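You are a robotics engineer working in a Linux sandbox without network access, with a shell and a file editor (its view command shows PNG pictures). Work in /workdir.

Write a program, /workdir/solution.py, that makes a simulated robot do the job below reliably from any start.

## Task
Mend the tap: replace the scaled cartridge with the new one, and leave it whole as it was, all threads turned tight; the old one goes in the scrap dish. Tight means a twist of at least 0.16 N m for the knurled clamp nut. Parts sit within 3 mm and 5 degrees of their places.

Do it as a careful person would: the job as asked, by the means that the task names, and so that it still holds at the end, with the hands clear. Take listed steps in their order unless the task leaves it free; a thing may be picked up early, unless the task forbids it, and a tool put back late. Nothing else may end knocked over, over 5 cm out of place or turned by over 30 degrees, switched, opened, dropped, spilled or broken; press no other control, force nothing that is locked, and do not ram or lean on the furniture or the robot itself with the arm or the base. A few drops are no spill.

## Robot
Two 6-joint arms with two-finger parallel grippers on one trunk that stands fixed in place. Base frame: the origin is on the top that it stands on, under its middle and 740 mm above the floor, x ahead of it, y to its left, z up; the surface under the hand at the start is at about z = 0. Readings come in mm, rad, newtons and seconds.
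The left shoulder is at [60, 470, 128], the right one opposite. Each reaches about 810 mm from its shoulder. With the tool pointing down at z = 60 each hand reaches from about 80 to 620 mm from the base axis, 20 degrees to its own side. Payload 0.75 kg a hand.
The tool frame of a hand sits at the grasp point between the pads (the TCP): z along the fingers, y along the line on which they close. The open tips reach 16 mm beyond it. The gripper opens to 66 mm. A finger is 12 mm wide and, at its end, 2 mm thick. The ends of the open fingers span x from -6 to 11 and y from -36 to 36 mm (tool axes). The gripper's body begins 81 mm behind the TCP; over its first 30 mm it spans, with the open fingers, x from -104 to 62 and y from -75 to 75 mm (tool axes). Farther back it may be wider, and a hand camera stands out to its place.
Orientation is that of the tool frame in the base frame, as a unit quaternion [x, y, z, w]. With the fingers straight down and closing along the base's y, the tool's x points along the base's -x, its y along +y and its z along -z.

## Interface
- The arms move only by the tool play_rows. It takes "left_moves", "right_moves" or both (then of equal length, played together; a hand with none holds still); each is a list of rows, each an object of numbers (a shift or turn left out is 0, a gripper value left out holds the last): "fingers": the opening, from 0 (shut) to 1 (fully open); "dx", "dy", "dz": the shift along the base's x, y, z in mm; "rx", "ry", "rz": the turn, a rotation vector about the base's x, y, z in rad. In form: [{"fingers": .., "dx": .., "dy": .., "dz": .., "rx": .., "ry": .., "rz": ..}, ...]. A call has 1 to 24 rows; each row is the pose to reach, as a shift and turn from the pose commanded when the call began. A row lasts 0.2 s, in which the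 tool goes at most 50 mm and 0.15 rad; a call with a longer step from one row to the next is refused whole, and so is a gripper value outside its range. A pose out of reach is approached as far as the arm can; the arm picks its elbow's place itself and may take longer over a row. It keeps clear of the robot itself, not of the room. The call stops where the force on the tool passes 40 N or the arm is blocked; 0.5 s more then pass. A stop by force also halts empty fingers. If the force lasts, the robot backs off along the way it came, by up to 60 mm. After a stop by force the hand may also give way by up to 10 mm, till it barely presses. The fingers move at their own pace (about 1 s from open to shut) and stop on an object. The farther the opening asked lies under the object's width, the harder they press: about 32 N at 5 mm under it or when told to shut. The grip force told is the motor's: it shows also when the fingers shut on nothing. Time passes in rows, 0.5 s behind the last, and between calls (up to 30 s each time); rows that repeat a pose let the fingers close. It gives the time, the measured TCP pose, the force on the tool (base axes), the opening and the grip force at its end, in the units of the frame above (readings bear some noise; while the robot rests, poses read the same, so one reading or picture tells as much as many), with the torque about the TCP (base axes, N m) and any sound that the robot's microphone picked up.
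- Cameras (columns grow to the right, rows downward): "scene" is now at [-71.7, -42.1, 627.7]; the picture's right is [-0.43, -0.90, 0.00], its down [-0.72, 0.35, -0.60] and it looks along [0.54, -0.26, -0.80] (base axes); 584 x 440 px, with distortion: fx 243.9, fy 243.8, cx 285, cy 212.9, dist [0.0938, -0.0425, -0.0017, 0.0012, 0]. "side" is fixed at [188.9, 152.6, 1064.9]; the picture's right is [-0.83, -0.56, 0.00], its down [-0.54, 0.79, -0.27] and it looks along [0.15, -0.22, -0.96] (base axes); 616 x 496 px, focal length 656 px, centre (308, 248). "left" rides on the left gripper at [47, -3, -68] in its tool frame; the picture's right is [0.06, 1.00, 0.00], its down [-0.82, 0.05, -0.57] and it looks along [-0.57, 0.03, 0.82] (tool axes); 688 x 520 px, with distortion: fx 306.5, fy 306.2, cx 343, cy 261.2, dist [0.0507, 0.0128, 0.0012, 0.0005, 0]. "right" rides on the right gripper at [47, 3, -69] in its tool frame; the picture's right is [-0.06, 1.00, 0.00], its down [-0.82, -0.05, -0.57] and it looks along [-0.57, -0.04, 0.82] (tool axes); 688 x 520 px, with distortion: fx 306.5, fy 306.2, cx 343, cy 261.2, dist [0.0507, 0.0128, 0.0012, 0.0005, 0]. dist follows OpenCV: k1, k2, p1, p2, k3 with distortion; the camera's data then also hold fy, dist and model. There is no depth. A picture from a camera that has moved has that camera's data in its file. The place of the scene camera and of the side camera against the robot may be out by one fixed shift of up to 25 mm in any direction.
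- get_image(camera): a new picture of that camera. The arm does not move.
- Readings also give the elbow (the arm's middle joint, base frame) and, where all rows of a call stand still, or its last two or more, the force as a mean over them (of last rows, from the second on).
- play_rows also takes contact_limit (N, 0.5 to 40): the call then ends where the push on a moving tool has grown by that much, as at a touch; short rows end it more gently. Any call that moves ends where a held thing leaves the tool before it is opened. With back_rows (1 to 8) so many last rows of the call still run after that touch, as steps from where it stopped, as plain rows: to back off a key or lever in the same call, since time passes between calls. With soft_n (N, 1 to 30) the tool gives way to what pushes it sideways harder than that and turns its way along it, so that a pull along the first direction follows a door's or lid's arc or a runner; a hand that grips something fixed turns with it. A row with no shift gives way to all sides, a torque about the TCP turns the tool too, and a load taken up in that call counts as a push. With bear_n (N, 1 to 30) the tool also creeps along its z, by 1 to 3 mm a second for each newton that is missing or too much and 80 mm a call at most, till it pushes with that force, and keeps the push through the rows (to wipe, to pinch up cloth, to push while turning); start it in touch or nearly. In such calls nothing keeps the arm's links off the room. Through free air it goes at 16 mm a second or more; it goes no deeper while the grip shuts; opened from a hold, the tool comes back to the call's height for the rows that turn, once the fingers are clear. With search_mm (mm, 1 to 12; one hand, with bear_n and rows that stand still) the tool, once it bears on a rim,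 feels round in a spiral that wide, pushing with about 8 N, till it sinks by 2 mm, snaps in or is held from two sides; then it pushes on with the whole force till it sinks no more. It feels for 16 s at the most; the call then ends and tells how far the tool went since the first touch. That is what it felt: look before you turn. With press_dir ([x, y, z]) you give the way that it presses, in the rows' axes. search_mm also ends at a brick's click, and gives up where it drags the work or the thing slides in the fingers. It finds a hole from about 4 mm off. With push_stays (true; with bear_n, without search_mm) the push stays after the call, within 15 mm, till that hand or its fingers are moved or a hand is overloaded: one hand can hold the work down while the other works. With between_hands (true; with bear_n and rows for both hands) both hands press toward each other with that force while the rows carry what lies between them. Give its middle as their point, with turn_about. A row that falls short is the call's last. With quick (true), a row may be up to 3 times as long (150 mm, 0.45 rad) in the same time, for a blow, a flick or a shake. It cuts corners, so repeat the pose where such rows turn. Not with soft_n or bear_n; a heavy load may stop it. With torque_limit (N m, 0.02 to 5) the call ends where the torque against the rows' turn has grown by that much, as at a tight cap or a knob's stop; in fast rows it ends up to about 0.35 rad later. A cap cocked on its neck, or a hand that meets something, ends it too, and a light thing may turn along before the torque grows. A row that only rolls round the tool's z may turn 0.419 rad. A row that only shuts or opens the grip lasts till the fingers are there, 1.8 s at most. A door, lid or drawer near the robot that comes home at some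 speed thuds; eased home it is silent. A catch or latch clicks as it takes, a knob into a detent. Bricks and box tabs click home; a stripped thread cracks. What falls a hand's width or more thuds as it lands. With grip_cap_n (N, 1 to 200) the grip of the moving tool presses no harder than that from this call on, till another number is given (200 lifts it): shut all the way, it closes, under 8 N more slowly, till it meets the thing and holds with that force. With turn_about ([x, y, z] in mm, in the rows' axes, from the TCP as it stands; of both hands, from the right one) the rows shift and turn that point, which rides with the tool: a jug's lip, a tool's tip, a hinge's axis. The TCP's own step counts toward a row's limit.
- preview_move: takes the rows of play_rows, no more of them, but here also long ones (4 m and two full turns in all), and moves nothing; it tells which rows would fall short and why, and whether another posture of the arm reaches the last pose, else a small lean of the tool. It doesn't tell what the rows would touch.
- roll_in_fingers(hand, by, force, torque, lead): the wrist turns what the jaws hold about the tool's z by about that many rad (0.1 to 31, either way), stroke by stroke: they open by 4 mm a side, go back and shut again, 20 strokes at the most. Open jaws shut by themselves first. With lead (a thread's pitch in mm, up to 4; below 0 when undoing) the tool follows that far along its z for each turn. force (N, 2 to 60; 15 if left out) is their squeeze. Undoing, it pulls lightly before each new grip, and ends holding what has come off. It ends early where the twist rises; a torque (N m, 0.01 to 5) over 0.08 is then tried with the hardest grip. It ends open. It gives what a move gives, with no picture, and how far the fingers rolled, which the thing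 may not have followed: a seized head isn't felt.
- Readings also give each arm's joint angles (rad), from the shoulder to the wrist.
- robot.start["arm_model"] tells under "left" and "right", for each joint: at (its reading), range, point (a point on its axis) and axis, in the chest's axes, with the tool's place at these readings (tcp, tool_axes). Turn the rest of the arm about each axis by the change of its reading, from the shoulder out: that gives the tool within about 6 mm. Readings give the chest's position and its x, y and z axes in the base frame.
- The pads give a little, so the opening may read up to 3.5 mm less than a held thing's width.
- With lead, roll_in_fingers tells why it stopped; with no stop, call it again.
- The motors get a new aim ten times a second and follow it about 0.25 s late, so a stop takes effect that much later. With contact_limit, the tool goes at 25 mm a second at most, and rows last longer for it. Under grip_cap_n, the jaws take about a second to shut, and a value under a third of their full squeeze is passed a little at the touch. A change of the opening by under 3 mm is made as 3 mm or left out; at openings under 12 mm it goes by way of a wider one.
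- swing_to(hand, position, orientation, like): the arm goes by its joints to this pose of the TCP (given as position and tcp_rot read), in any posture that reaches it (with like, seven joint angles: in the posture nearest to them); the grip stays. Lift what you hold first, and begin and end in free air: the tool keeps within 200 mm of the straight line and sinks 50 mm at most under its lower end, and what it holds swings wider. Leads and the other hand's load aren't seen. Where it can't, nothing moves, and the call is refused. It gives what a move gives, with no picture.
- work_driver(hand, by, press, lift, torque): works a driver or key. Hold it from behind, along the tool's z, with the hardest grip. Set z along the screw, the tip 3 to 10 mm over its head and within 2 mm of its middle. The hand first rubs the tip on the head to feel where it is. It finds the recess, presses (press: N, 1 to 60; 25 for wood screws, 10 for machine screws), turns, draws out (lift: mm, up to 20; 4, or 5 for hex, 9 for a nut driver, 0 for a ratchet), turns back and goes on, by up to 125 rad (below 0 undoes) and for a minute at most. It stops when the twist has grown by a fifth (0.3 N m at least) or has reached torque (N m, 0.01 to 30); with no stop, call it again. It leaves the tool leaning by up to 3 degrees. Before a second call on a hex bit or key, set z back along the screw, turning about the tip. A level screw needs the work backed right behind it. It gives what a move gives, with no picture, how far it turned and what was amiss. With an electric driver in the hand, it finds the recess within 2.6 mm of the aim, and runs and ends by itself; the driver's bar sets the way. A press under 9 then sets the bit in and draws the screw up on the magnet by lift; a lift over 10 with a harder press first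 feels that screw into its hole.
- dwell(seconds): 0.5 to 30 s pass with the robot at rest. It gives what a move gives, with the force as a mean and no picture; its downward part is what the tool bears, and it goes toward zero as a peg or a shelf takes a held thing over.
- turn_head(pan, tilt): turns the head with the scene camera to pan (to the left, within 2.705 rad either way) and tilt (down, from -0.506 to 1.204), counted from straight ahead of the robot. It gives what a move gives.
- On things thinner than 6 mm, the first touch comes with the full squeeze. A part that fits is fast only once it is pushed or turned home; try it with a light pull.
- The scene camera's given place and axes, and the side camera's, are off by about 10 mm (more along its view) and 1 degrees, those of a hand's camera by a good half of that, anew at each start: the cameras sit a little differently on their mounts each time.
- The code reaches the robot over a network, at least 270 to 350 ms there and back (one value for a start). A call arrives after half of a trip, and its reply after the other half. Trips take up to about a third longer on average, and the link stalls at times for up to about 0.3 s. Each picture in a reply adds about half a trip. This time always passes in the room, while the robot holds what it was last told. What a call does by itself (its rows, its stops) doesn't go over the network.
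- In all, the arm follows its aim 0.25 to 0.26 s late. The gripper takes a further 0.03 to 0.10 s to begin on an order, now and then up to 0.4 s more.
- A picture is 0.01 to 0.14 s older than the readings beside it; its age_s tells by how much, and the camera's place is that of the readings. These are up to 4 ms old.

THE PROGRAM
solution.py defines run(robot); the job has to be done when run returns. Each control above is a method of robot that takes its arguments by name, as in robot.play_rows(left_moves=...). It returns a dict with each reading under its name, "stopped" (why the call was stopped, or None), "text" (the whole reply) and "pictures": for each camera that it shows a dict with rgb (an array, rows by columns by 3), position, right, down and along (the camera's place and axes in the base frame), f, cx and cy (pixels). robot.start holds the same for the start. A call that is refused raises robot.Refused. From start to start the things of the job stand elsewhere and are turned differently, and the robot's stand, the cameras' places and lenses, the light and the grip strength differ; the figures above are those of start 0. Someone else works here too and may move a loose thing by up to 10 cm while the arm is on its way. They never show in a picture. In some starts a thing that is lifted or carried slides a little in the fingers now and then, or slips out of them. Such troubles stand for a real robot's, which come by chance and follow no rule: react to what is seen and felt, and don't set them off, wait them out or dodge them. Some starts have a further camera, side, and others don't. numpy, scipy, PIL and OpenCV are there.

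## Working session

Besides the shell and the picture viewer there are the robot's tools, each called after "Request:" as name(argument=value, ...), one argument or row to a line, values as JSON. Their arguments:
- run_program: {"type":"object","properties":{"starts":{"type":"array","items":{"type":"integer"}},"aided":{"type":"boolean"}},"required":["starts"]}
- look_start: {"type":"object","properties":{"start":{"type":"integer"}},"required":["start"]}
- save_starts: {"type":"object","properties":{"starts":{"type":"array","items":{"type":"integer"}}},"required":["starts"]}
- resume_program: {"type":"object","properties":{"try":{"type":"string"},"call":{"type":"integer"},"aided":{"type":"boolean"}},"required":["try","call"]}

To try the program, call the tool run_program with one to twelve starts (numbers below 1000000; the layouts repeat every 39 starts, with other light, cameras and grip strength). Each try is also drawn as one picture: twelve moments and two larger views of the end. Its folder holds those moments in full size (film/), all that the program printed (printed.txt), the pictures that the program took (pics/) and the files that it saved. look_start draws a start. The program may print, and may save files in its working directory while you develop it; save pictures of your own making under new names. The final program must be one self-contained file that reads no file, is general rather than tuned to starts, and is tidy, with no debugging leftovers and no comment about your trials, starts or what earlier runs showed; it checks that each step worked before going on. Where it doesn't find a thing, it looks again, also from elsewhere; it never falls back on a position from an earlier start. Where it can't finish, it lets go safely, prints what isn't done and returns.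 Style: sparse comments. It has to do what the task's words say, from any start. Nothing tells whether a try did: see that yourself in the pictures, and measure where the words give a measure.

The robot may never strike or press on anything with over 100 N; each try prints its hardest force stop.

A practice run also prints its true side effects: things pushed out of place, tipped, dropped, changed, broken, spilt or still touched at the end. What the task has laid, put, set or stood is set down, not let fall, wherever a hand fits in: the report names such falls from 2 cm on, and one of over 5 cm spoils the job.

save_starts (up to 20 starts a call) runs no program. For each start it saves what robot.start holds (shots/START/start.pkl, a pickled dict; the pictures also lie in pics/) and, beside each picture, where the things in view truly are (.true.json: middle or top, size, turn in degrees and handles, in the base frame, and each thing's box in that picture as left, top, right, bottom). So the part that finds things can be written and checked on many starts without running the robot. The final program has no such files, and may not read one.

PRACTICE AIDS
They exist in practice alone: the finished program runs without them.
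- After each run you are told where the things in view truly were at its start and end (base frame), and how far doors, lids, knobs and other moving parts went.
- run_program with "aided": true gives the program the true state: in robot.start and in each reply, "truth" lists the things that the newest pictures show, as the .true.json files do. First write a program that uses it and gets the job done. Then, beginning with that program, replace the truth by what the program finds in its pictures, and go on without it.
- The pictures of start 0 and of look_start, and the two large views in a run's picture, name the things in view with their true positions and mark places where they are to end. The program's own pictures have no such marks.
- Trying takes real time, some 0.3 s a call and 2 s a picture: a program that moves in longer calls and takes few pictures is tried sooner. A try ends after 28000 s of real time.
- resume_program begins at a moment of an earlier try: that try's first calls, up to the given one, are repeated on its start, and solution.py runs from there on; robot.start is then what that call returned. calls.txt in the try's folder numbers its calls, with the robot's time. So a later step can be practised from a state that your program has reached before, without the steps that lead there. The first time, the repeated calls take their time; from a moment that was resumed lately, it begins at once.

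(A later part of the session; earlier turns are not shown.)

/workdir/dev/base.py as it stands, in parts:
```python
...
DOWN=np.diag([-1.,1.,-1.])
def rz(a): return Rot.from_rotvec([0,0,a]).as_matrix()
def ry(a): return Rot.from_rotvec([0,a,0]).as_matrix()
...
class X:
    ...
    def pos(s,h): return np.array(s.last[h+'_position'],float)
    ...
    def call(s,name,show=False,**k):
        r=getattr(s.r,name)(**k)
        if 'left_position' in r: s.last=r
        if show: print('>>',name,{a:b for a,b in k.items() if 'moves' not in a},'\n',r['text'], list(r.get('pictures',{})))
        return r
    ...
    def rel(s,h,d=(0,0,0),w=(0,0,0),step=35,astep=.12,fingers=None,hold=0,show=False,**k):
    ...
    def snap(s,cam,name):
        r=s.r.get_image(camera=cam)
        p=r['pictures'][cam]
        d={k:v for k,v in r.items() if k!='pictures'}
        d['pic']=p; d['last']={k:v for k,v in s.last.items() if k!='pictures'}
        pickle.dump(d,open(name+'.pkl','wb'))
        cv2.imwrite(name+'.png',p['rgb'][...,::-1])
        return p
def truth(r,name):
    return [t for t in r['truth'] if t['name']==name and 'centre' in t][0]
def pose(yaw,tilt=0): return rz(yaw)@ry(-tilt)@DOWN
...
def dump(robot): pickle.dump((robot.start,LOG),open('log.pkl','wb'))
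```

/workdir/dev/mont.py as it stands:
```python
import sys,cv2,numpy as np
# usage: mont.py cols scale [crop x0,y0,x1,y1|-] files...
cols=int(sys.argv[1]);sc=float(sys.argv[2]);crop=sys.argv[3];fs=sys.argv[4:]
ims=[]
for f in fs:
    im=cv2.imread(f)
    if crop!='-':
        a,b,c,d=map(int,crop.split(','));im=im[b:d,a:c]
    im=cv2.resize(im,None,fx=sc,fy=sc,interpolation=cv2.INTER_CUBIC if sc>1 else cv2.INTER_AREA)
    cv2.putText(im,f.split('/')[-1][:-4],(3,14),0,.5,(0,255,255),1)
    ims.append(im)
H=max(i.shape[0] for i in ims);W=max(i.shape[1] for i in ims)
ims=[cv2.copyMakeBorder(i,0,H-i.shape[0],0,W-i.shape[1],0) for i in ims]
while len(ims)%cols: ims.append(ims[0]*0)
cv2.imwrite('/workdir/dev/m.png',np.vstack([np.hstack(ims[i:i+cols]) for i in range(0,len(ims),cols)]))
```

```bash
cd /workdir; cat > dev/kin.py <<'E'
import numpy as np
from scipy.spatial.transform import Rotation as Rot
def rot(v): return Rot.from_rotvec(v).as_matrix()
def rv(R): return Rot.from_matrix(R).as_rotvec()
J6=[0,1,3,4,5,6]
class Chain:
    def __init__(s,start,h):
        m=start['arm_model'][h]
        c=np.array([0,0,128.])
        s.at=np.array(m['at'])[J6]; s.ax=np.array(m['axis'])[J6]; s.ax/=np.linalg.norm(s.ax,axis=1)[:,None]
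        s.pt=np.array(m['point'])[J6]+c; s.tcp=np.array(m['tcp'])+c
        u,_,v=np.linalg.svd(np.array(m['tool_axes']).T); s.R=u@v
        s.lim=np.array(m['range'])[J6]
    def fk(s,q):
        R=np.eye(3);t=np.zeros(3);ax=[];pt=[]
        for a,p,d in zip(s.ax,s.pt,q-s.at):
            ax.append(R@a);pt.append(R@p+t)
            Q=rot(a*d); t=t+R@(p-Q@p); R=R@Q
        p=R@s.tcp+t; ax=np.array(ax);pt=np.array(pt)
        return p,R@s.R,np.vstack([np.cross(ax,p-pt).T,ax.T]),pt
    def ik(s,p,R,q):
        q=q.copy()
        for i in range(30):
            a,B,J,_=s.fk(q)
            e=np.r_[p-a,200*rv(R@B.T)]
            if np.abs(e).max()<1e-3: break
            J=J*np.array([1,1,1,200,200,200])[:,None]
            q+=np.clip(np.linalg.solve(J.T@J+1e-1*np.eye(6),J.T@e),-.3,.3)
        return q
E
cat > dev/an1.py <<'E'
import sys,pickle; sys.path.insert(0,'dev')
from kin import *
np.set_printoptions(precision=1,suppress=True,linewidth=200)
st,L=pickle.load(open('runs/010_start0/log.pkl','rb'))
h='right';C=Chain(st,h)
pc=np.array(st[h+'_position']);Rc=Rot.from_quat(st[h+'_tcp_rot']).as_matrix()
D=[]
for n,k,r in L:
    if n=='play_rows':
        w=k[h+'_moves'][-1];pc=pc+[w['dx'],w['dy'],w['dz']];Rc=rot([w['rx'],w['ry'],w['rz']])@Rc
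    q=np.array(r[h+'_joint angles'])[J6];p,R,J,_=C.fk(q)
    qc=C.ik(pc,Rc,q)
    J=J.copy();J[:3]/=1000
    tau=J.T@np.r_[r[h+'_wrist_force'],r[h+'_moment']]
    D.append((n,pc.copy(),np.array(r[h+'_position']),qc,q,tau,p))
print('fk err',np.abs(np.array([d[2]-d[6] for d in D])).max(0))
for i,d in enumerate(D[:80]):
    if i<30 or i>52: print(i,d[0][0],d[1],d[2]-d[1],(d[3]-d[4])*1e3,d[5])
pickle.dump(D,open('dev/D.pkl','wb'))
E
python3 dev/an1.py
```

```text
fk err [0.8 0.7 0.8]
0 p [ 330. -170.  150.] [-2.2 -0.4  2.9] [  2.    5.9   2.9  -9.2 -11.4   3.4] [ 0.1 -1.4 -1.1  0.   0.1  0. ]
1 d [ 330. -170.  150.] [-2.2 -0.4  2.9] [  2.    5.9   2.9  -9.2 -11.4   3.4] [ 0.4 -1.6 -1.2  0.1  0.2  0. ]
2 d [ 330. -170.  150.] [-2.2 -0.4  2.9] [  2.    5.9   2.9  -9.2 -11.4   3.4] [ 0.6 -1.5 -1.   0.3  0.3  0. ]
3 d [ 330. -170.  150.] [-2.2 -0.4  2.9] [  2.    5.9   2.9  -9.2 -11.4   3.4] [ 0. -1. -1.  0.  0. -0.]
4 d [ 330. -170.  150.] [-2.2 -0.5  2.9] [  2.    5.9   2.9  -9.2 -11.4   3.4] [ 0.1 -1.5 -1.2  0.   0.1  0. ]
5 p [ 331.5 -170.   150. ] [-2.  -0.8  1.6] [  2.3   6.2  -1.6 -10.2  -7.1   7.6] [ 0.1 -0.9 -0.8 -0.   0.1  0. ]
6 p [ 333. -170.  150.] [-2.2 -1.5  1.3] [  3.5   7.4  -6.1 -10.2  -3.9   5.9] [-0.  -0.3  1.4 -0.1  1.1 -0. ]
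7 p [ 334.5 -170.   150. ] [-3.  -2.2  0.1] [  3.8   7.7 -10.7 -10.2  -2.6   7.1] [ 0.1  0.5  2.4 -0.1  1.4 -0. ]
8 p [ 336. -170.  150.] [-3.2 -2.3  0.1] [  3.1   9.  -12.2 -10.2  -3.3   6.4] [ 0.3  0.7  2.7  0.   1.4 -0. ]
9 p [ 337.5 -170.   150. ] [-3.3 -3.3  0.2] [  5.4  12.3 -14.8 -10.2  -2.1   6.7] [ 0.2  0.8  3.2 -0.   1.6  0. ]
10 p [ 339. -170.  150.] [-3.9 -2.8  0.4] [  2.7  11.6 -16.5 -10.2  -1.8   6. ] [ 0.1  0.3  2.7 -0.1  1.6 -0. ]
11 p [ 340.5 -170.   150. ] [-3.6 -2.6  0.6] [  4.   12.  -14.1 -12.2  -2.4   6.4] [0.3 0.7 3.3 0.  1.8 0. ]
12 p [ 342. -170.  150.] [-3.5 -3.4  0.8] [  4.4  13.3 -16.8 -12.2  -3.1   7.7] [ 0.2  0.9  3.1 -0.   1.5  0. ]
13 p [ 340.5 -170.   150. ] [-2.  -3.5  0.8] [  7.   10.  -12.1 -12.2  -4.4  10.4] [ 0.3  0.4  1.8  0.1  1.  -0. ]
14 p [ 339. -170.  150.] [-0.6 -3.4  0.8] [  9.7   6.6  -7.5 -12.2  -5.8  13. ] [ 0.1 -0.4  1.1 -0.1  1.  -0. ]
15 p [ 337.5 -170.   150. ] [ 0.2 -2.9  0.7] [ 11.4   3.3  -2.8 -12.2  -5.1  15.7] [-0.  -0.7 -1.1 -0.1 -0.3 -0. ]
16 p [ 336. -170.  150.] [ 0.3 -2.5 -0.1] [ 10.1  -0.   -1.2 -12.2  -6.3  14.4] [-0.2 -0.9 -2.3 -0.2 -1.  -0. ]
17 p [ 334.5 -170.   150. ] [ 0.  -2.6 -1.6] [  9.8  -3.3  -2.7 -12.2  -7.6  14.1] [-0.2 -0.5 -2.6 -0.2 -1.4 -0. ]
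18 p [ 333. -170.  150.] [ 0.8 -3.  -3.4] [ 12.5  -6.6  -3.1 -12.2  -5.9  14.9] [-0.1 -0.4 -2.6 -0.1 -1.4 -0. ]
19 p [ 331.5 -170.   150. ] [ 0.4 -2.8 -4.6] [ 11.3  -9.8  -3.6 -12.2  -7.1  14.6] [-0.  -0.3 -3.2 -0.1 -1.9 -0.1]
20 p [ 330. -170.  150.] [ 0.1 -2.5 -6. ] [ 11.  -13.1  -3.1 -12.2  -6.4  13.4] [-0.4  0.  -3.2 -0.3 -2.1 -0. ]
21 p [ 331.5 -170.   150. ] [-1.4 -2.5 -5.9] [  8.3  -9.8  -7.6 -12.2  -5.1  10.6] [ 0.4  0.9 -1.6  0.1 -1.7 -0. ]
22 p [ 333. -170.  150.] [-2.9 -2.5 -5.9] [  5.5  -6.6 -12.1 -12.2  -3.9   7.9] [ 0.3  1.2  0.7  0.  -0.2 -0. ]
23 p [ 334.5 -170.   150. ] [-3.2 -2.6 -5.1] [  3.8  -3.3 -12.7 -12.2  -2.6   7.1] [ 0.2  1.5  1.9 -0.   0.4  0. ]
24 p [ 336. -170.  150.] [-3.1 -3.6 -4.7] [  5.1  -0.  -17.2 -12.2  -1.3   7.4] [ 0.3  1.1  1.8  0.   0.5 -0. ]
25 p [ 337.5 -170.   150. ] [-2.7 -3.8 -3.5] [  5.4   3.3 -16.8 -12.2  -0.1   8.7] [ 0.3  1.2  2.5  0.   1.  -0. ]
26 p [ 339. -170.  150.] [-3.3 -3.5 -2.5] [  4.7   6.6 -17.5 -12.2  -0.8   9. ] [ 0.2  1.2  2.8 -0.   1.1 -0. ]
27 p [ 340.5 -170.   150. ] [-2.8 -3.4  0. ] [  6.   10.  -14.1 -12.2  -2.4  10.4] [ 0.1  1.   3.3 -0.1  1.6 -0. ]
28 p [ 342. -170.  150.] [-3.3 -2.8  0.5] [  4.4  12.3 -14.8 -12.2  -1.1   7.7] [ 0.4  0.8  3.1  0.   1.6 -0. ]
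29 p [ 342.  -168.5  150. ] [-2.4 -3.6  0.2] [  6.8   9.9 -14.8 -12.2  -1.6  11.2] [-0.1  0.5  3.  -0.2  1.7 -0. ]
53 p [ 342.  -158.   151.5] [-0.7 -4.4 -0.8] [  9.9  10.3 -16.5 -12.2   1.6  13.2] [ 0.3  0.5  3.2  0.   1.8 -0. ]
54 p [ 342. -158.  153.] [-1.2 -4.9 -1.8] [  9.9   9.4 -18.3 -12.2   1.3  13.2] [-0.1  0.8  2.7 -0.2  1.4 -0.1]
55 p [ 342.  -158.   154.5] [-1.3 -4.5 -1.5] [  9.9   8.5 -17.1 -12.2   0.   13.2] [ 0.1  0.8  2.8 -0.1  1.4 -0. ]
56 p [ 342. -158.  156.] [-1.3 -3.9 -1.5] [  9.9   7.6 -14.9 -12.2  -0.3  13.2] [-0.2  0.6  2.6 -0.2  1.4 -0. ]
57 p [ 342.  -158.   157.5] [-1.4 -3.7 -1.2] [  8.9   6.8 -13.8 -12.2  -0.6  11.2] [-0.3  0.8  2.8 -0.3  1.4 -0. ]
58 p [ 342. -158.  159.] [-1.6 -4.  -2.7] [  8.9   5.9 -17.6 -12.2   2.1  11.2] [-0.1  1.   2.5 -0.2  1.2 -0.1]
59 p [ 342.  -158.   160.5] [-1.4 -3.7 -2.7] [  8.9   3.1 -14.6 -12.2  -0.1  11.2] [ 0.   1.3  3.  -0.1  1.3 -0. ]
60 p [ 342. -158.  162.] [-1.6 -3.9 -4.2] [  8.9   2.3 -18.5 -12.2   4.6  11.2] [-0.2  1.2  2.5 -0.2  1.  -0. ]
61 p [ 342.  -158.   160.5] [-1.6 -3.9 -2.7] [  8.9   5.1 -14.6 -12.2  -0.1  11.2] [-0.2  0.7  1.4 -0.2  0.7 -0. ]
62 p [ 342. -158.  159.] [-1.2 -3.5 -1.2] [  8.9   5.9 -10.6 -12.2  -2.9  11.2] [ 0.  -0.5 -0.  -0.1  0.5  0. ]
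63 p [ 342.  -158.   157.5] [-0.8 -2.9  0.3] [  8.9   6.8  -6.8 -12.2  -3.6  11.2] [-0.3 -0.7 -0.  -0.3  0.5 -0. ]
64 p [ 342. -158.  156.] [-0.4 -2.4  1.7] [  8.9   7.6  -2.9 -12.2  -5.3  11.2] [-0.2 -1.4 -1.8 -0.2 -0.4 -0. ]
65 p [ 342.  -158.   154.5] [-0.7 -2.9  1.1] [  8.9   8.5  -6.1 -12.2  -5.   11.2] [-0.1 -0.5 -1.3 -0.2 -0.5 -0. ]
66 p [ 342. -158.  153.] [-0.4 -2.5  2.6] [  8.9   9.4  -2.3 -12.2  -5.7  11.2] [-0.4 -1.4 -1.3 -0.3 -0.  -0. ]
67 p [ 342.  -158.   151.5] [-0.7 -2.8  2.8] [  8.9  10.3  -3.5 -12.2  -7.4  11.2] [-0.1 -1.4 -1.6 -0.2 -0.3 -0.1]
68 p [ 342. -158.  150.] [-1.  -3.1  2.7] [  8.9  11.3  -5.8 -12.2  -7.1  11.2] [-0.3 -1.  -1.4 -0.2 -0.3  0. ]
69 p [ 342.  -158.   151.5] [-1.  -3.   1.2] [  8.9  10.3  -9.5 -12.2  -2.4  11.2] [ 0.4  0.1  1.3  0.1  0.7 -0. ]
70 p [ 342. -158.  153.] [-1.3 -3.3 -0.3] [  8.9   9.4 -13.3 -12.2   1.3  11.2] [-0.2  0.2  1.2 -0.2  0.6 -0. ]
71 p [ 342.  -158.   154.5] [-1.7 -3.9 -0.9] [  8.9   8.5 -13.1 -12.2  -1.   11.2] [-0.1  1.   3.  -0.2  1.5 -0.1]
72 p [ 342. -158.  156.] [-1.9 -4.1 -2.4] [  8.9   7.6 -16.9 -12.2   1.7  11.2] [-0.3  0.7  2.1 -0.3  0.9 -0. ]
73 p [ 342.  -158.   157.5] [-1.8 -3.6 -2.4] [  8.9   6.8 -17.8 -12.2   3.4  11.2] [-0.1  0.8  2.5 -0.2  1.2 -0.1]
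74 p [ 342. -158.  159.] [-1.3 -3.  -1.3] [  8.9   3.9 -10.6 -12.2  -0.9  11.2] [ 0.   0.8  2.5 -0.1  1.3 -0. ]
75 p [ 342.  -158.   160.5] [-1.5 -3.3 -2.8] [  8.9   3.1 -14.6 -12.2   1.9  11.2] [-0.4  0.9  2.8 -0.3  1.4 -0.1]
76 p [ 342. -158.  162.] [-1.7 -3.2 -2.9] [  8.9   2.3 -15.5 -12.2  -0.4  11.2] [ 0.2  1.1  2.5 -0.   1.  -0. ]
77 d [ 342. -158.  162.] [-1.7 -3.2 -2.9] [  8.9   2.3 -15.5 -12.2  -0.4  11.2] [ 0.2  0.9  2.6 -0.   1.3 -0. ]
78 d [ 342. -158.  162.] [-1.7 -3.2 -2.9] [  8.9   2.3 -15.5 -12.2  -0.4  11.2] [-0.1  1.2  2.8 -0.1  1.2 -0. ]
79 d [ 342. -158.  162.] [-1.7 -3.2 -2.9] [  8.9   2.3 -15.5 -12.2  -0.4  11.2] [-0.5  1.2  2.8 -0.4  1.2 -0. ]
```

```bash
cd /workdir; cat > dev/an2.py <<'E'
import pickle,numpy as np
np.set_printoptions(precision=1,suppress=True,linewidth=220)
D=pickle.load(open('dev/D.pkl','rb'))
q=np.array([d[4] for d in D])*1e3;qc=np.array([d[3] for d in D])*1e3
e=qc-q;dq=np.diff(q,axis=0,prepend=q[:1])
for j in range(6):
    for nm,sl in (('tiny',slice(5,77)),('small',slice(80,110)),('big',slice(110,None))):
        a=e[sl,j];b=dq[sl,j]
        up=a[b>1.5];dn=a[b<-1.5];z=a[abs(b)<=1.5]
        f=lambda v:f'{v.mean():6.1f}+-{v.std():4.1f} n{len(v):2d}' if len(v) else ' '*16
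        print(j,f'{nm:6}','up',f(up),'down',f(dn),'stuck range',(z.min().round(1),z.max().round(1)) if len(z) else '')
for i in range(110,len(D)): print(dq[i].round(0),e[i],D[i][2]-D[i][1])
E
python3 dev/an2.py | sed 's/np.float64//g'
```

```text
0 tiny   up   10.3+- 0.8 n13 down    4.6+- 1.1 n16 stuck range ((2.7), (12.5))
0 small  up    8.3+- 2.2 n 8 down    4.5+- 2.6 n13 stuck range ((2.1), (12.8))
0 big    up   10.3+- 2.8 n10 down    7.3+- 1.6 n 6 stuck range 
1 tiny   up    9.4+- 2.7 n18 down   -4.8+- 9.9 n 2 stuck range ((-14.1), (12.3))
1 small  up    7.4+- 2.3 n 8 down  -18.6+- 1.4 n 8 stuck range ((-15.2), (7.0))
1 big    up    6.0+- 4.0 n 5 down  -10.6+- 7.1 n11 stuck range 
2 tiny   up   -2.8+- 1.8 n13 down  -14.9+- 1.9 n32 stuck range ((-18.5), (-0.2))
2 small  up    1.5+- 4.6 n14 down  -11.5+- 3.3 n14 stuck range ((-7.9), (-5.0))
2 big    up    1.2+- 5.0 n10 down   -9.2+- 5.6 n 6 stuck range 
3 tiny   up  -12.2+- 0.0 n 1 down                  stuck range ((-12.2), (-10.2))
3 small  up  -11.3+- 3.3 n15 down  -17.2+- 2.0 n13 stuck range ((-17.7), (-17.1))
3 big    up  -13.1+- 4.6 n 9 down  -18.4+- 3.7 n 7 stuck range 
4 tiny   up   -0.3+- 1.6 n26 down   -5.5+- 1.3 n15 stuck range ((-7.6), (4.6))
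4 small  up   -1.2+- 3.1 n12 down   -9.0+- 3.1 n17 stuck range ((-7.8), (-7.8))
4 big    up  -16.2+-10.4 n 8 down   -9.0+- 9.2 n 8 stuck range 
5 tiny   up   13.7+- 1.1 n16 down    7.7+- 1.1 n16 stuck range ((5.9), (15.7))
5 small  up   10.5+- 2.4 n12 down    5.8+- 3.2 n14 stuck range ((5.9), (10.4))
5 big    up   18.5+- 4.5 n 8 down    6.4+- 3.8 n 8 stuck range 
[ -98. -129.  288. -151. -402.  593.] [  4.9 -13.3  -0.2 -21.3  -2.9  19.1] [-1.2  0.3 -6.1]
[  126.  -150.     9.   206.   459. -1496.] [ 12.1 -17.2   2.6 -17.2 -24.7   8.6] [-1.4 -3.1 -4.6]
[  -2.  188.  -45.  -95. -173. 1151.] [  7.5  10.6 -11.1 -17.2  -6.2  15.7] [-3.4 -3.3  0.6]
[ -368.   -99.    85.   290.     6. -1425.] [  6.8 -17.5   0.6  -8.3 -25.2   2. ] [-3.6 -2.  -5.7]
[ 262.  223. -609. -300.  401. 1823.] [  5.2  11.2 -18.3 -10.9   8.6   9.5] [-1.6 -2.  -0.6]
[ 251. -293.  545.   43. -302. -465.] [ 10.1 -11.2   2.9 -12.  -10.1  10.4] [ 0.8 -1.2 -3.1]
[-351.  -60.   42.   86. -150. -314.] [  7.1 -15.4  10.7 -12.8 -20.9   7.7] [ 0.1 -0.5 -2.5]
[   4.  -82.  186. -213. -265.  611.] [  8.3  -0.4  -2.6 -21.2  -5.5  25.3] [-1.3 -1.4 -2.2]
[   42.   318.  -190.   578.   195. -1735.] [ 10.4   3.4  -5.   -2.8 -20.3   0.7] [-1.8 -5.   0.1]
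[  35. -222.  100. -129. -143.  688.] [ 15.6 -15.3   7.2 -23.  -25.9  22. ] [ 0.5 -1.8 -3.7]
[ 399. -157.  268. -672. -195. 1424.] [ 11.4   6.4  -5.8 -16.8   3.9  21.6] [ 0.4 -2.2  0. ]
[ -448.   386.  -548.   405.   579. -1768.] [  7.4   2.7  -2.8 -18.4 -20.9   4.4] [-4.7 -2.5  0.3]
[ 136. -176.  114. -137. -295. 1279.] [  7.4  -9.2  -5.9 -18.1  -4.2  17.2] [-1.1 -1.  -6.1]
[   2.  -87.  202.  107.  187. -467.] [ 10.1  -9.8   2.2 -15.6  -9.9  12.6] [-0.3 -1.  -2.5]
[-191.  -37.  -94.   51.  176. -816.] [ 10.2 -13.7  -4.4 -15.2 -19.    5. ] [-3.2 -1.9 -5.4]
[  79.  248. -408.   97.   58.   81.] [ 12.8   2.  -13.6 -15.6 -18.4  17.9] [-3.1 -5.  -2.8]
```

```bash
cd /workdir
cat > dev/e1.py <<'E'
def run(robot):
    x=X(robot)
    T=truth(robot.start,'chrome shroud'); A=np.array(T['centre'],float)*[1,1,0]
    rng=np.random.default_rng(int(A[0]))
    Z=np.array([0,0,1.])
    def jq(h): return np.array(x.last[h+'_joint angles'])[J6]
    def jmove(h,C,qt):
        q0=jq(h); n=int(np.ceil(np.abs((qt-q0)/[.06,.06,.06,.06,.06,.09]).max()))+1
        qs=[q0+(qt-q0)*i/n for i in range(n+1)]
        for a in range(0,n,21):
            p0,R0,_,_=C.fk(qs[a]); rows=[]
            for q in qs[a+1:a+22]+([qt]*3 if a+21>=n else []):
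                p,R,_,_=C.fk(q); rows.append(dict(zip(('dx','dy','dz','rx','ry','rz'),map(float,np.r_[p-p0,rv(R@R0.T)]))))
            r=x.call('play_rows',**{h+'_moves':rows})
            if r['stopped']: print(r['stopped'])
    hs=sorted(['left','right'],key=lambda h:abs(A[1]-(470 if h=='left' else -470)))
    Cs={h:Chain(robot.start,h) for h in hs}
    def home(h):
        s=1 if h=='left' else -1
        jmove(h,Cs[h],Cs[h].ik(np.array([300,470*s,320.]),DOWN,jq(h)))
    home(hs[1])
    for h in hs:
        C=Cs[h];S=np.array([60,470 if h=='left' else -470,0.]);hd=np.arctan2(*(A-S)[1::-1])
        k=0
        for it in range(20000):
            if k>=(26 if h==hs[0] else 12): break
            yaw=hd+rng.uniform(-2.2,2.2); tl=rng.uniform(0,.6); td=hd+rng.normal()*.6
            R=rz(td)@ry(-tl)@rz(yaw-td)@DOWN
            view=R@Rot.from_rotvec([rng.uniform(-.25,.25),-.6-rng.uniform(0.15,.45),0]).as_matrix()@Z
            if view[2]>-.5: continue
            c=A+Z*20-view*rng.uniform(190,360); p=c-R@[47,0,-68]
            q=C.ik(p,R,np.array([jq(h)[0],.2,1.2,0,1.6,0]))
            if np.linalg.norm(C.fk(q)[0]-p)>1 or q[2]<.5 or q[4]<.5 or (q<C.lim[:,0]+.15).any() or (q>C.lim[:,1]-.15).any() or abs(q[3])>1.2: continue
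            ok=True
            for u in np.linspace(0,1,12):
                P,Q,_,_=C.fk(jq(h)+(q-jq(h))*u)
                for pt in ([0,0,16],[0,40,0],[0,-40,0],[-104,75,-85],[-104,-75,-85],[62,75,-85],[62,-75,-85],[60,0,-55],[0,60,-40],[0,-60,-40]):
                    w=P+Q@pt
                    if w[2]<110 or w[0]>500 or w[0]<130 or (w[2]<225 and np.linalg.norm((w-A)[:2])<150): ok=False
            if not ok: continue
            jmove(h,C,q); x.snap(h,f'{h}{k:02d}'); k+=1
        print(h,k,it)
        x.rel(h,[0,0,max(0,260-x.pos(h)[2])])
        if h==hs[0]:
            for f in (0,.3,.6,1):
                x.rel(h,fingers=f,hold=3); x.snap(h,f'F{h}{int(f*10)}')
        home(h)
    dump(robot)
E
cat dev/kin.py dev/base.py dev/e1.py > solution.py
```

```text
(no output)
```

Request:
run_program(
  starts=[0,22,10],
  aided=true,
)

```text
start 0: the program ran to its end; ended at 182 s after 69 calls; force stops 0; side effects: none; picture: runs/011_start0/film.png
truly, at the start (base frame, mm): mixer tap body middle [327.0, -35.0, 62.0], turned -96.0 degrees; new cartridge middle [447.0, 86.0, 45.0], turned 37.0 degrees; chrome shroud middle [324.0, -67.0, 129.0], turned -96.0 degrees; tap lever middle [328.0, -32.0, 179.0], turned -96.0 degrees; scrap dish top [285.0, -200.0, 12.0], turned -90.0 degrees; scrap dish middle [285.0, -200.0, 19.0], turned -90.0 degrees; blue pyjama top middle [360.0, 542.0, 36.0], its own corners (two of the hem, then the upper outer ends) [[355.0, 621.0, 5.0], [364.0, 549.0, 5.0], [261.0, 492.0, 5.0], [436.0, 596.0, 5.0]], the middle of its top edge [338.0, 458.0, 9.0], 20% lying open; washing tub middle [350.0, 545.0, 42.0], turned 180.0 degrees; green work board middle [365.0, 50.0, 4.0], turned -90.0 degrees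; peg tray middle [340.0, -460.0, 15.0], turned -90.0 degrees; peg middle [225.0, -450.0, 8.0], turned -100.0 degrees
truly, at the end (base frame, mm): mixer tap body middle [327.0, -35.0, 62.0], turned -96.0 degrees; new cartridge middle [447.0, 86.0, 45.0], turned 37.0 degrees; chrome shroud middle [324.0, -67.0, 129.0], turned -96.0 degrees; tap lever middle [328.0, -32.0, 179.0], turned -96.0 degrees; scrap dish top [285.0, -200.0, 12.0], turned -90.0 degrees; blue pyjama top middle [360.0, 542.0, 36.0], its own corners (two of the hem, then the upper outer ends) [[355.0, 621.0, 5.0], [364.0, 549.0, 5.0], [261.0, 492.0, 5.0], [436.0, 596.0, 5.0]], the middle of its top edge [338.0, 458.0, 9.0], 20% lying open; peg tray middle [340.0, -460.0, 15.0], turned -90.0 degrees; washing tub middle [350.0, 545.0, 42.0], turned 180.0 degrees; peg middle [225.0, -450.0, 8.0], turned -100.0 degrees; scrap dish middle [285.0, -200.0, 19.0], turned -90.0 degrees
right 15 19999
left 12 377

start 22: the program ran to its end; ended at 127 s after 46 calls; force stops 0; side effects: none; picture: runs/011_start22/film.png
truly, at the start (base frame, mm): mixer tap body middle [346.0, 46.0, 62.0], turned -100.0 degrees; new cartridge middle [484.0, -162.0, 45.0], turned -18.0 degrees; chrome shroud middle [340.0, 14.0, 129.0], turned -100.0 degrees; tap lever middle [346.0, 49.0, 179.0], turned -100.0 degrees; scrap dish top [277.0, -249.0, 12.0], turned -86.0 degrees; scrap dish middle [277.0, -249.0, 19.0], turned -86.0 degrees; green work board middle [341.0, 6.0, 4.0], turned -86.0 degrees; leaflet middle [635.0, 50.0, 133.0], turned -90.0 degrees; peg middle [225.0, -450.0, 8.0], turned -100.0 degrees
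truly, at the end (base frame, mm): mixer tap body middle [346.0, 46.0, 62.0], turned -100.0 degrees; new cartridge middle [484.0, -162.0, 45.0], turned -18.0 degrees; chrome shroud middle [340.0, 14.0, 129.0], turned -100.0 degrees; tap lever middle [346.0, 49.0, 179.0], turned -100.0 degrees; scrap dish top [277.0, -249.0, 12.0], turned -86.0 degrees; blue pyjama top middle [360.0, 542.0, 36.0], its own corners (two of the hem, then the upper outer ends) [[355.0, 621.0, 5.0], [364.0, 549.0, 5.0], [261.0, 492.0, 5.0], [436.0, 596.0, 5.0]], the middle of its top edge [338.0, 458.0, 9.0], 20% lying open; washing tub middle [350.0, 545.0, 42.0], turned 180.0 degrees; peg tray middle [340.0, -460.0, 15.0], turned -90.0 degrees; peg middle [225.0, -450.0, 8.0], turned -100.0 degrees; scrap dish middle [277.0, -249.0, 19.0], turned -86.0 degrees
left 4 19999
right 12 458

start 10: the program ran to its end; ended at 126 s after 45 calls; force stops 0; side effects: none; picture: runs/011_start10/film.png
truly, at the start (base frame, mm): mixer tap body middle [363.0, 155.0, 62.0], turned -124.0 degrees; new cartridge middle [391.0, -141.0, 45.0], turned -80.0 degrees; chrome shroud middle [344.0, 128.0, 129.0], turned -124.0 degrees; tap lever middle [364.0, 157.0, 179.0], turned -124.0 degrees; scrap dish top [268.0, -185.0, 12.0], turned -90.0 degrees; peg tray middle [340.0, -460.0, 15.0], turned -90.0 degrees; peg middle [225.0, -450.0, 8.0], turned -100.0 degrees; green work board middle [348.0, 65.0, 4.0], turned -90.0 degrees; blue pyjama top middle [359.0, 542.0, 36.0], its own corners (two of the hem, then the upper outer ends) [[354.0, 621.0, 5.0], [364.0, 549.0, 5.0], [261.0, 493.0, 5.0], [436.0, 597.0, 5.0]], the middle of its top edge [338.0, 458.0, 9.0],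 20% lying open; washing tub middle [350.0, 545.0, 42.0], turned 180.0 degrees; scrap dish middle [268.0, -185.0, 19.0], turned -90.0 degrees
truly, at the end (base frame, mm): mixer tap body middle [363.0, 155.0, 62.0], turned -124.0 degrees; new cartridge middle [391.0, -141.0, 45.0], turned -80.0 degrees; chrome shroud middle [344.0, 128.0, 129.0], turned -124.0 degrees; tap lever middle [364.0, 157.0, 179.0], turned -124.0 degrees; scrap dish top [268.0, -185.0, 12.0], turned -90.0 degrees; blue pyjama top middle [359.0, 542.0, 36.0], its own corners (two of the hem, then the upper outer ends) [[354.0, 621.0, 5.0], [364.0, 549.0, 5.0], [261.0, 493.0, 5.0], [436.0, 597.0, 5.0]], the middle of its top edge [338.0, 458.0, 9.0], 20% lying open; washing tub middle [350.0, 545.0, 42.0], turned 180.0 degrees; peg tray middle [340.0, -460.0, 15.0], turned -90.0 degrees; peg middle [225.0, -450.0, 8.0], turned -100.0 degrees; scrap dish middle [268.0, -185.0, 19.0], turned -90.0 degrees
left 4 19999
right 12 538
```

```bash
cd /workdir; python3 dev/mont.py 5 .5 - runs/011_start0/right0[0-4].png runs/011_start0/left0[0-4].png runs/011_start22/right0[0-4].png runs/011_start10/right0[0-4].png; cp dev/m.png dev/m1.png; python3 dev/mont.py 2 3 240,30,500,190 runs/005_start0/v1.png runs/005_start0/v5.png
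```

```text
(no output)
```

View /workdir/dev/m1.png

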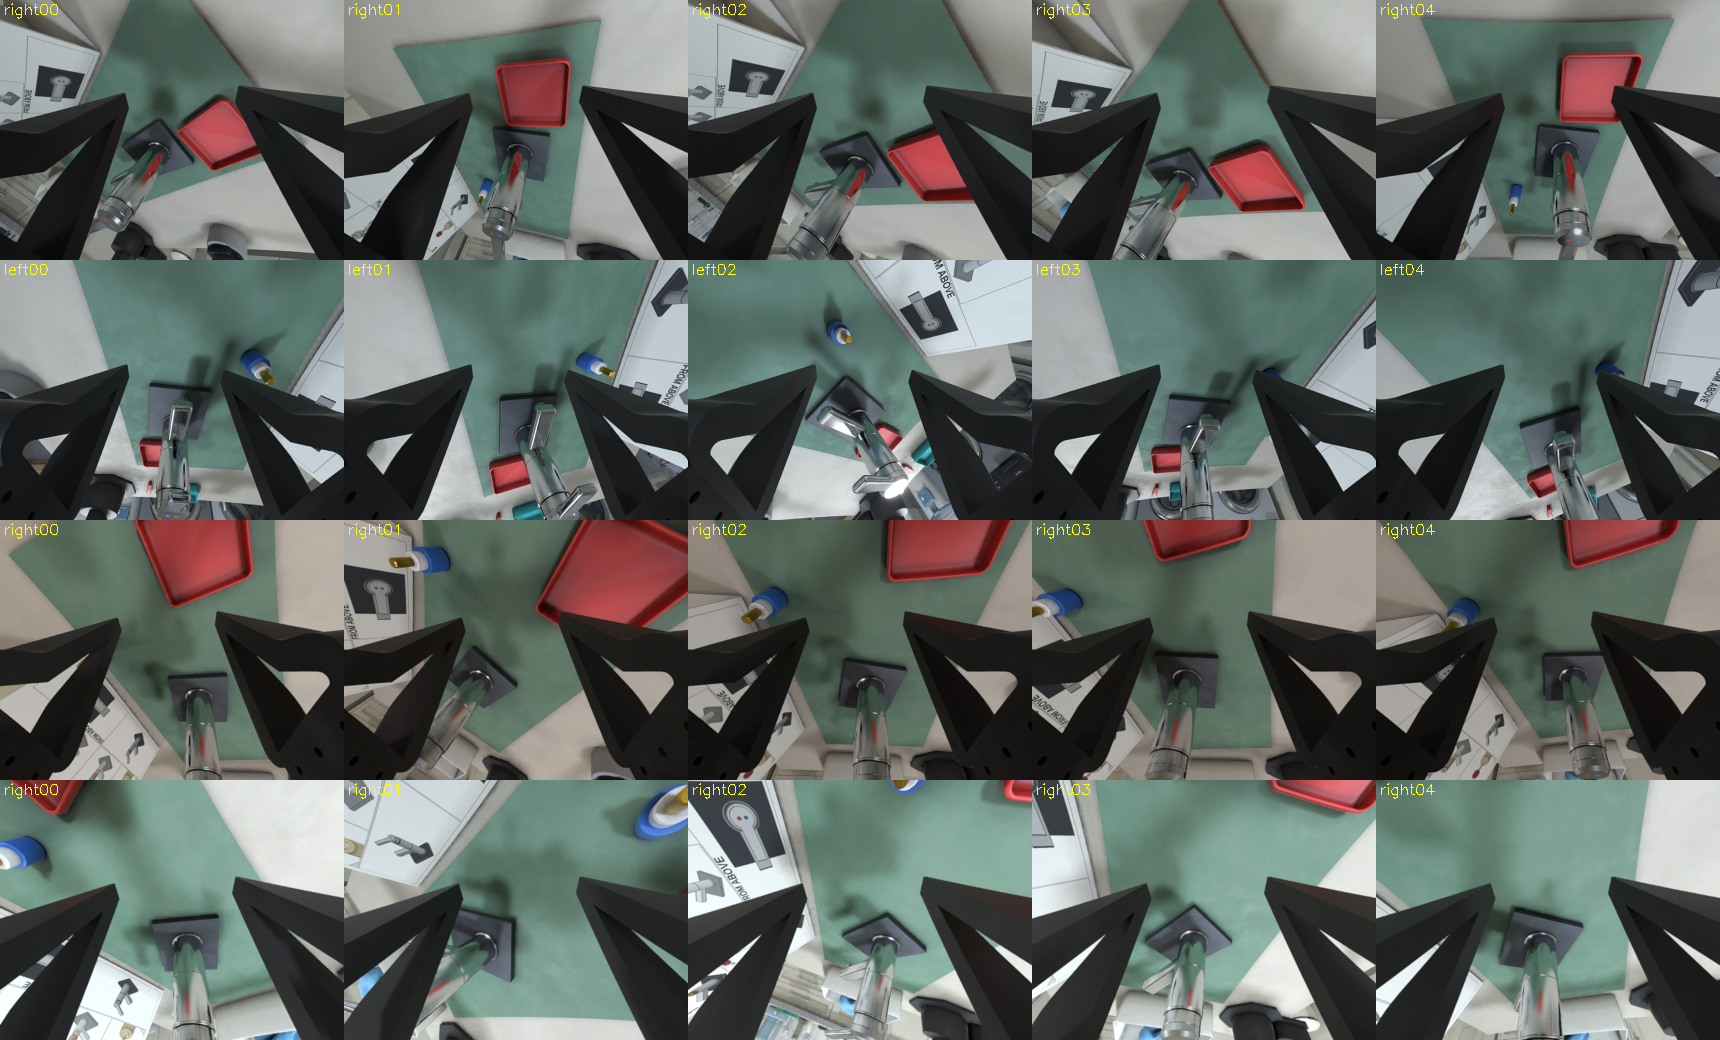

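View /workdir/dev/m.png

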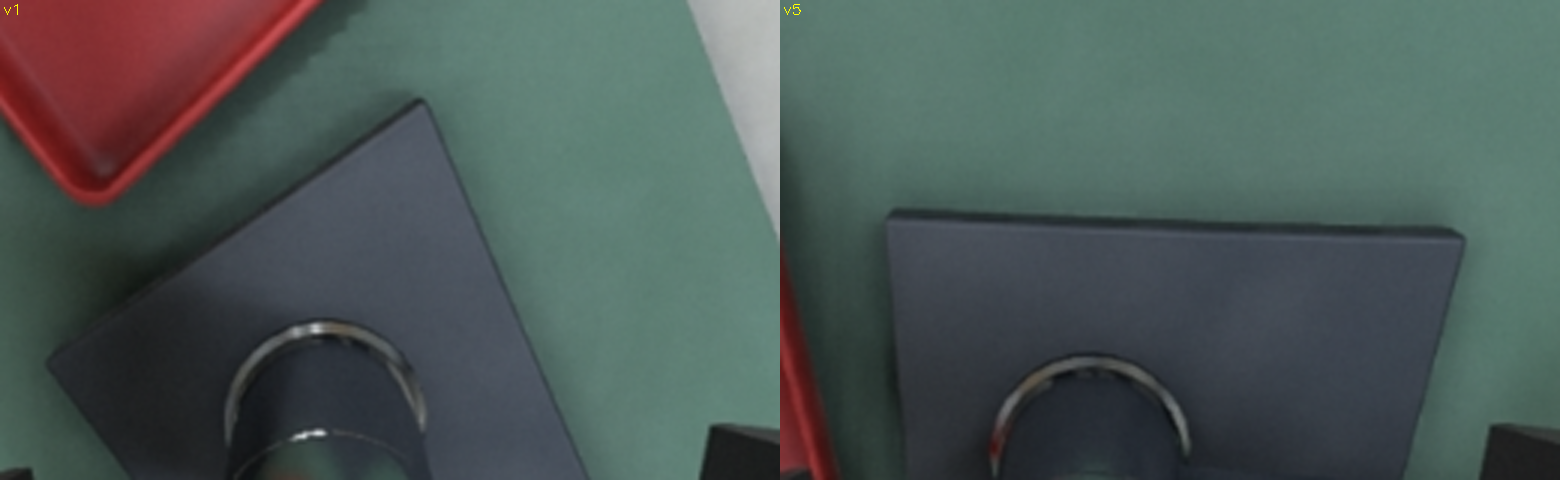

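```bash
cd /workdir; cat > dev/vis0.py <<'E'
import sys,pickle,glob; sys.path.insert(0,'/workdir/dev')
import cv2
from kin import *
from scipy.optimize import least_squares
from scipy.ndimage import map_coordinates
np.set_printoptions(precision=2,suppress=True,linewidth=200)
class View:
    def __init__(s,f):
        d=pickle.load(open(f,'rb')); p=d['pic']; s.p=p; s.last=d['last']; s.name=f
        s.rgb=p['rgb'].astype(np.float32); s.c=np.array(p['position'])
        u,_,v=np.linalg.svd(np.array([p['right'],p['down'],p['along']]).T); s.R=u@v
        s.g=cv2.GaussianBlur(s.rgb[...,1]-(s.rgb[...,0]+s.rgb[...,2])/2,(0,0),.8)
        s.l=cv2.GaussianBlur(s.rgb.mean(2),(0,0),.8)
    def proj(s,P,c,R):
        X=(P-c)@R; z=np.maximum(X[:,2],1); x=X[:,0]/z;y=X[:,1]/z; p=s.p
        k1,k2,p1,p2,k3=p['dist']; r=np.minimum(x*x+y*y,3); a=1+r*(k1+r*(k2+r*k3))
        return np.c_[p['f']*(x*a+2*p1*x*y+p2*(r+2*x*x))+p['cx'],p['fy']*(y*a+p1*(r+2*y*y)+2*p2*x*y)+p['cy']]
def samp(im,uv): return map_coordinates(im,[uv[...,1],uv[...,0]],order=1,mode='nearest')
def rect(pose,x0,x1,w,zt,zb,cam,n,ids=None):
    Q=rot([0,0,pose[2]]);o=np.r_[pose[:2],0];cl=(cam-o)@Q
    t=np.linspace(.04,.96,n);P=[];N=[]
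    for a,b,nn in (((x0,-w),(x1,-w),(0,-1)),((x1,-w),(x1,w),(1,0)),((x1,w),(x0,w),(0,1)),((x0,w),(x0,-w),(-1,0))):
        a=np.array(a);b=np.array(b)
        z=zb if (cl[:2]-a)@nn>0 else zt
        P.append(np.c_[a+(b-a)*t[:,None],np.full(n,z)]);N.append(np.tile([*nn,0],(n,1)))
    return np.vstack(P)@Q.T+o,np.vstack(N)@Q.T
def normals(v,P,N,c,R):
    uv=v.proj(P,c,R);T=np.cross([0,0,1],N);t=v.proj(P+T,c,R)-uv;n=np.c_[t[:,1],-t[:,0]];n/=np.linalg.norm(n,axis=1)[:,None]+1e-9
    n*=np.sign(((v.proj(P+N,c,R)-uv)*n).sum(1))[:,None]
    ok=(uv>3).all(1)&(uv<[684,516]).all(1)&(((P-c)@R)[:,2]>30)
    return uv,n,ok
def edges(v,uv,n,sg,L):
    s=np.arange(-L-3,L+3.1,.5);t=np.c_[-n[:,1],n[:,0]]
    pts=uv[:,None]+n[:,None]*s[:,None]
    pr=sum(samp(v.g,pts+t[:,None]*k) for k in (-2,-1,0,1,2))/5*sg[:,None]
    lu=samp(v.l,pts)
    d=pr[:,6:]-pr[:,:-6];d=d[:,2:-2];ss=s[5:-5]
    i=d[:,1:-1].argmax(1)+1;k=np.arange(len(i));a,b,c=d[k,i-1],d[k,i],d[k,i+1]
    off=ss[i]+.25*np.clip((a-c)/np.minimum(a-2*b+c,-1e-6),-2,2)
    other=np.where(sg>0,lu[k,np.maximum(i-1,0)],lu[k,np.minimum(i+11,lu.shape[1]-1)])
    gl=np.where(sg<0,lu[k,np.maximum(i-1,0)],lu[k,np.minimum(i+11,lu.shape[1]-1)])
    return uv+n*off[:,None],(b>6)&(i>1)&(i<d.shape[1]-2)&(other>np.where(sg>0,.3,.9)*gl)
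def world(W,G,cam):
    P,N=rect(W[:3],G[0],G[1],G[2],G[3],8,cam,25);B,M=rect(W[3:6],-340,340,165,8,8,cam,40)
    return np.vstack([P,B]),np.vstack([N,M]),np.r_[np.ones(len(P)),-np.ones(len(B))]
def fitview(v,W,G,c,R,coarse=True):
    if coarse:
        best=(-1e9,)
        P,N,sg=world(W,G,c)
        gs=cv2.GaussianBlur(v.g,(0,0),2)
        for a in np.arange(-.12,.121,.012):
            for b in np.arange(-.12,.121,.012):
                R2=R@rot([a,b,0]);uv,n,ok=normals(v,P[:100],N[:100],c,R2)
                sc=np.clip(samp(gs,uv+4*n)-samp(gs,uv-4*n),-15,15)[ok].sum()
                if sc>best[0]: best=(sc,R2)
        R=best[1]
    for L in (20,14,9,5,3,3):
        P,N,sg=world(W,G,c);uv,n,ok=normals(v,P,N,c,R);m,g=edges(v,uv,n,sg,L);ok&=g
        f=lambda x:np.r_[((v.proj(P[ok],c+x[:3],R@rot(x[3:]/300))-m[ok])*n[ok]).sum(1),x*.02]
        r=least_squares(f,np.zeros(6),loss='cauchy',f_scale=max(.5,L/6));c=c+r.x[:3];R=R@rot(r.x[3:]/300)
    good=np.abs(r.fun[:-6])<1.5;ok[ok]=good
    v.obs=(ok,m[ok],n[ok]);v.fit=(c,R);v.rms=np.sqrt((r.fun[:-6][good]**2).mean())
def load(d,h):
    st,L=pickle.load(open(d+'/log.pkl','rb'))
    T={t['name']:t for t in st['truth'] if 'centre' in t}
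    for _,_,r in L:
        for t in r.get('truth',[]):
            if 'centre' in t: T.setdefault(t['name'],t)
    W=np.r_[T['chrome shroud']['centre'][:2],np.radians(T['chrome shroud']['yaw']+180),T['green work board']['centre'][:2],np.radians(T['green work board']['yaw'])]
    return st,W,[View(f) for f in sorted(glob.glob(f'{d}/{h}[0-9]*.pkl'))]
E
cat > dev/an3.py <<'E'
from vis0 import *
G=np.array([-55,115,60,22.])
out=[]
for d in ('runs/011_start0','runs/011_start22','runs/011_start10'):
  for h in ('left','right'):
    st,W,V=load(d,h)
    for v in V: fitview(v,W,G,v.c,v.R)
    def f(x):
        g=x[:4];w=W.copy();w[:3]+=x[4:7]*[1,1,.01];r=[x[4:7]*.5]
        for i,v in enumerate(V):
            y=x[7+6*i:13+6*i];c,R=v.fit;ok,m,n=v.obs
            r.append(((v.proj(world(w,g,c)[0][ok],c+y[:3],R@rot(y[3:]/300))-m)*n).sum(1));r.append(y*.01)
        return np.concatenate(r)
    for it in range(2):
        r=least_squares(f,np.r_[G,np.zeros(3+6*len(V))],loss='cauchy',f_scale=.5,max_nfev=8)
        G=r.x[:4];W[:3]+=r.x[4:7]*[1,1,.01]
        for v in V: fitview(v,W,G,*v.fit,coarse=False)
    print(d,h,'G',G,'dW',r.x[4:7],'rms',np.mean([v.rms for v in V]),'n',[int(v.obs[0][:100].sum()) for v in V])
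    for v in V[:3]: print('    ',v.fit[0]-v.c,np.degrees(rv(v.fit[1]@v.R.T)),v.obs[0].sum())
    for v in V:
        im=v.p['rgb'][...,::-1].copy()
        for u in v.proj(world(W,G,v.fit[0])[0],*v.fit): cv2.circle(im,tuple(np.clip(u,-9,999).round().astype(int)),1,(0,0,255),-1)
        for u in v.obs[1]: cv2.circle(im,tuple(u.round().astype(int)),1,(0,255,255),-1)
        cv2.imwrite(v.name[:-4]+'_fit.png',im)
E
cd dev && cd .. && time PYTHONPATH=dev python3 dev/an3.py;  python3 dev/mont.py 4 .6 - runs/011_start0/right0[01]_fit.png runs/011_start0/left0[01]_fit.png runs/011_start22/right0[01]_fit.png runs/011_start10/left0[01]_fit.png
```

```text
Traceback (most recent call last):
  File "/workdir/dev/an3.py", line 1, in <module>
    from vis0 import *
  File "/workdir/dev/vis0.py", line 2, in <module>
    import cv2
ModuleNotFoundError: No module named 'cv2'

real	0m0.037s
user	0m0.028s
sys	0m0.008s
[ WARN:0@0.008] global loadsave.cpp:275 findDecoder imread_('runs/011_start0/right0[01]_fit.png'): can't open/read file: check file path/integrity
Traceback (most recent call last):
  File "/workdir/dev/mont.py", line 9, in <module>
    im=cv2.resize(im,None,fx=sc,fy=sc,interpolation=cv2.INTER_CUBIC if sc>1 else cv2.INTER_AREA)
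cv2.error: OpenCV(4.12.0) /io/opencv/modules/imgproc/src/resize.cpp:4208: error: (-215:Assertion failed) !ssize.empty() in function 'resize'
```

View /workdir/dev/m.png

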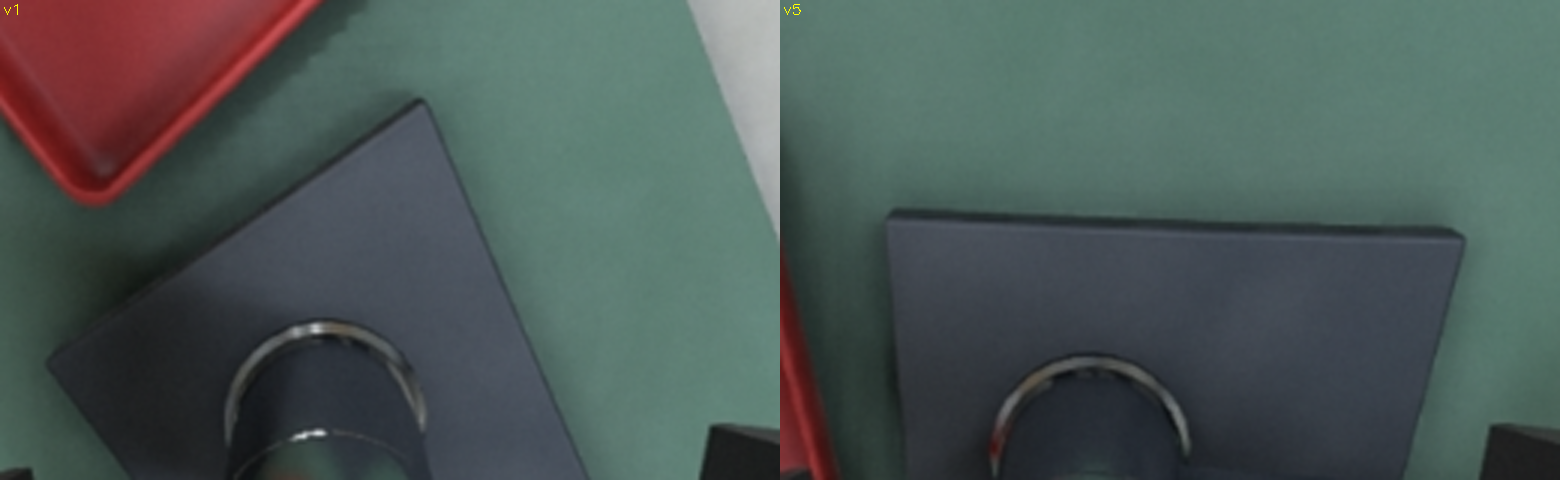

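```bash
cd /workdir; time python3 dev/an3.py &&  python3 dev/mont.py 4 .6 - runs/011_start0/right0[01]_fit.png runs/011_start0/left0[01]_fit.png runs/011_start22/right0[01]_fit.png runs/011_start10/left0[01]_fit.png
```

```text
runs/011_start0 left G [-53.31  91.94  59.31  22.42] dW [-0.08 -0.02  0.05] rms 0.33455849675994465 n [71, 57, 64, 67, 31, 69, 27, 14, 20, 64, 39, 32]
     [-2.02 12.51 12.85] [-1.84  1.97  2.44] 128
     [-5.69 14.73 11.17] [-1.85  2.15  2.62] 110
     [ 2.39 14.97 11.02] [-2.56  2.1   2.25] 112
runs/011_start0 right G [-53.95  95.1   59.89  21.09] dW [-0.03  0.   -0.01] rms 0.19621452110881124 n [49, 65, 46, 43, 51, 33, 74, 60, 32, 69, 41, 59, 74, 38, 67]
     [-3.66  9.58  7.66] [ 0.45 -1.43 -0.17] 102
     [2.64 8.76 5.33] [ 1.49 -1.55  0.17] 185
     [-4.83  8.86  8.01] [ 0.27 -1.37 -0.14] 96
runs/011_start22 left G [-53.5   94.53  59.69  21.9 ] dW [ 0.11 -0.02  0.05] rms 0.23759771968487747 n [62, 58, 57, 24]
     [0.38 2.42 6.65] [-3.54  1.25  1.92] 117
     [-1.69  4.7   8.09] [-3.14  1.14  2.04] 107
     [-2.73  3.66  6.83] [-2.98  1.52  1.91] 99
runs/011_start22 right G [-53.16  95.27  59.78  21.38] dW [ 0.02 -0.    0.01] rms 0.1778408561079511 n [78, 62, 42, 53, 40, 69, 76, 64, 64, 57, 44, 45]
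     [-0.7  -1.03 13.89] [0.45 0.45 2.63] 150
     [-3.32 -5.33 11.61] [ 0.08 -0.05  2.49] 119
     [-0.16 -2.32 13.76] [0.76 0.13 2.64] 111
runs/011_start10 left G [-54.93  94.7   59.23  21.16] dW [ 0.04 -0.03  0.02] rms 0.21633045169938736 n [70, 61, 73, 63]
     [1.21 4.21 1.27] [-1.66  3.52  3.09] 136
     [ 4.86  5.2  -3.99] [-2.38  2.56  3.32] 164
     [1.51 4.37 0.9 ] [-1.53  3.55  3.36] 120
runs/011_start10 right G [-54.35  95.42  59.69  21.03] dW [ 0.06 -0.04  0.  ] rms 0.22178974375225058 n [64, 50, 84, 77, 50, 76, 72, 63, 68, 82, 63, 73]
     [ 0.26  6.22 -7.26] [-0.01 -2.27  0.92] 99
     [-2.52  9.72 -2.74] [ 0.24 -1.69  1.79] 102
     [ 0.77  8.64 -3.4 ] [-0.04 -2.12  1.28] 139
real	0m29.897s
user	0m34.669s
sys	0m0.387s
```

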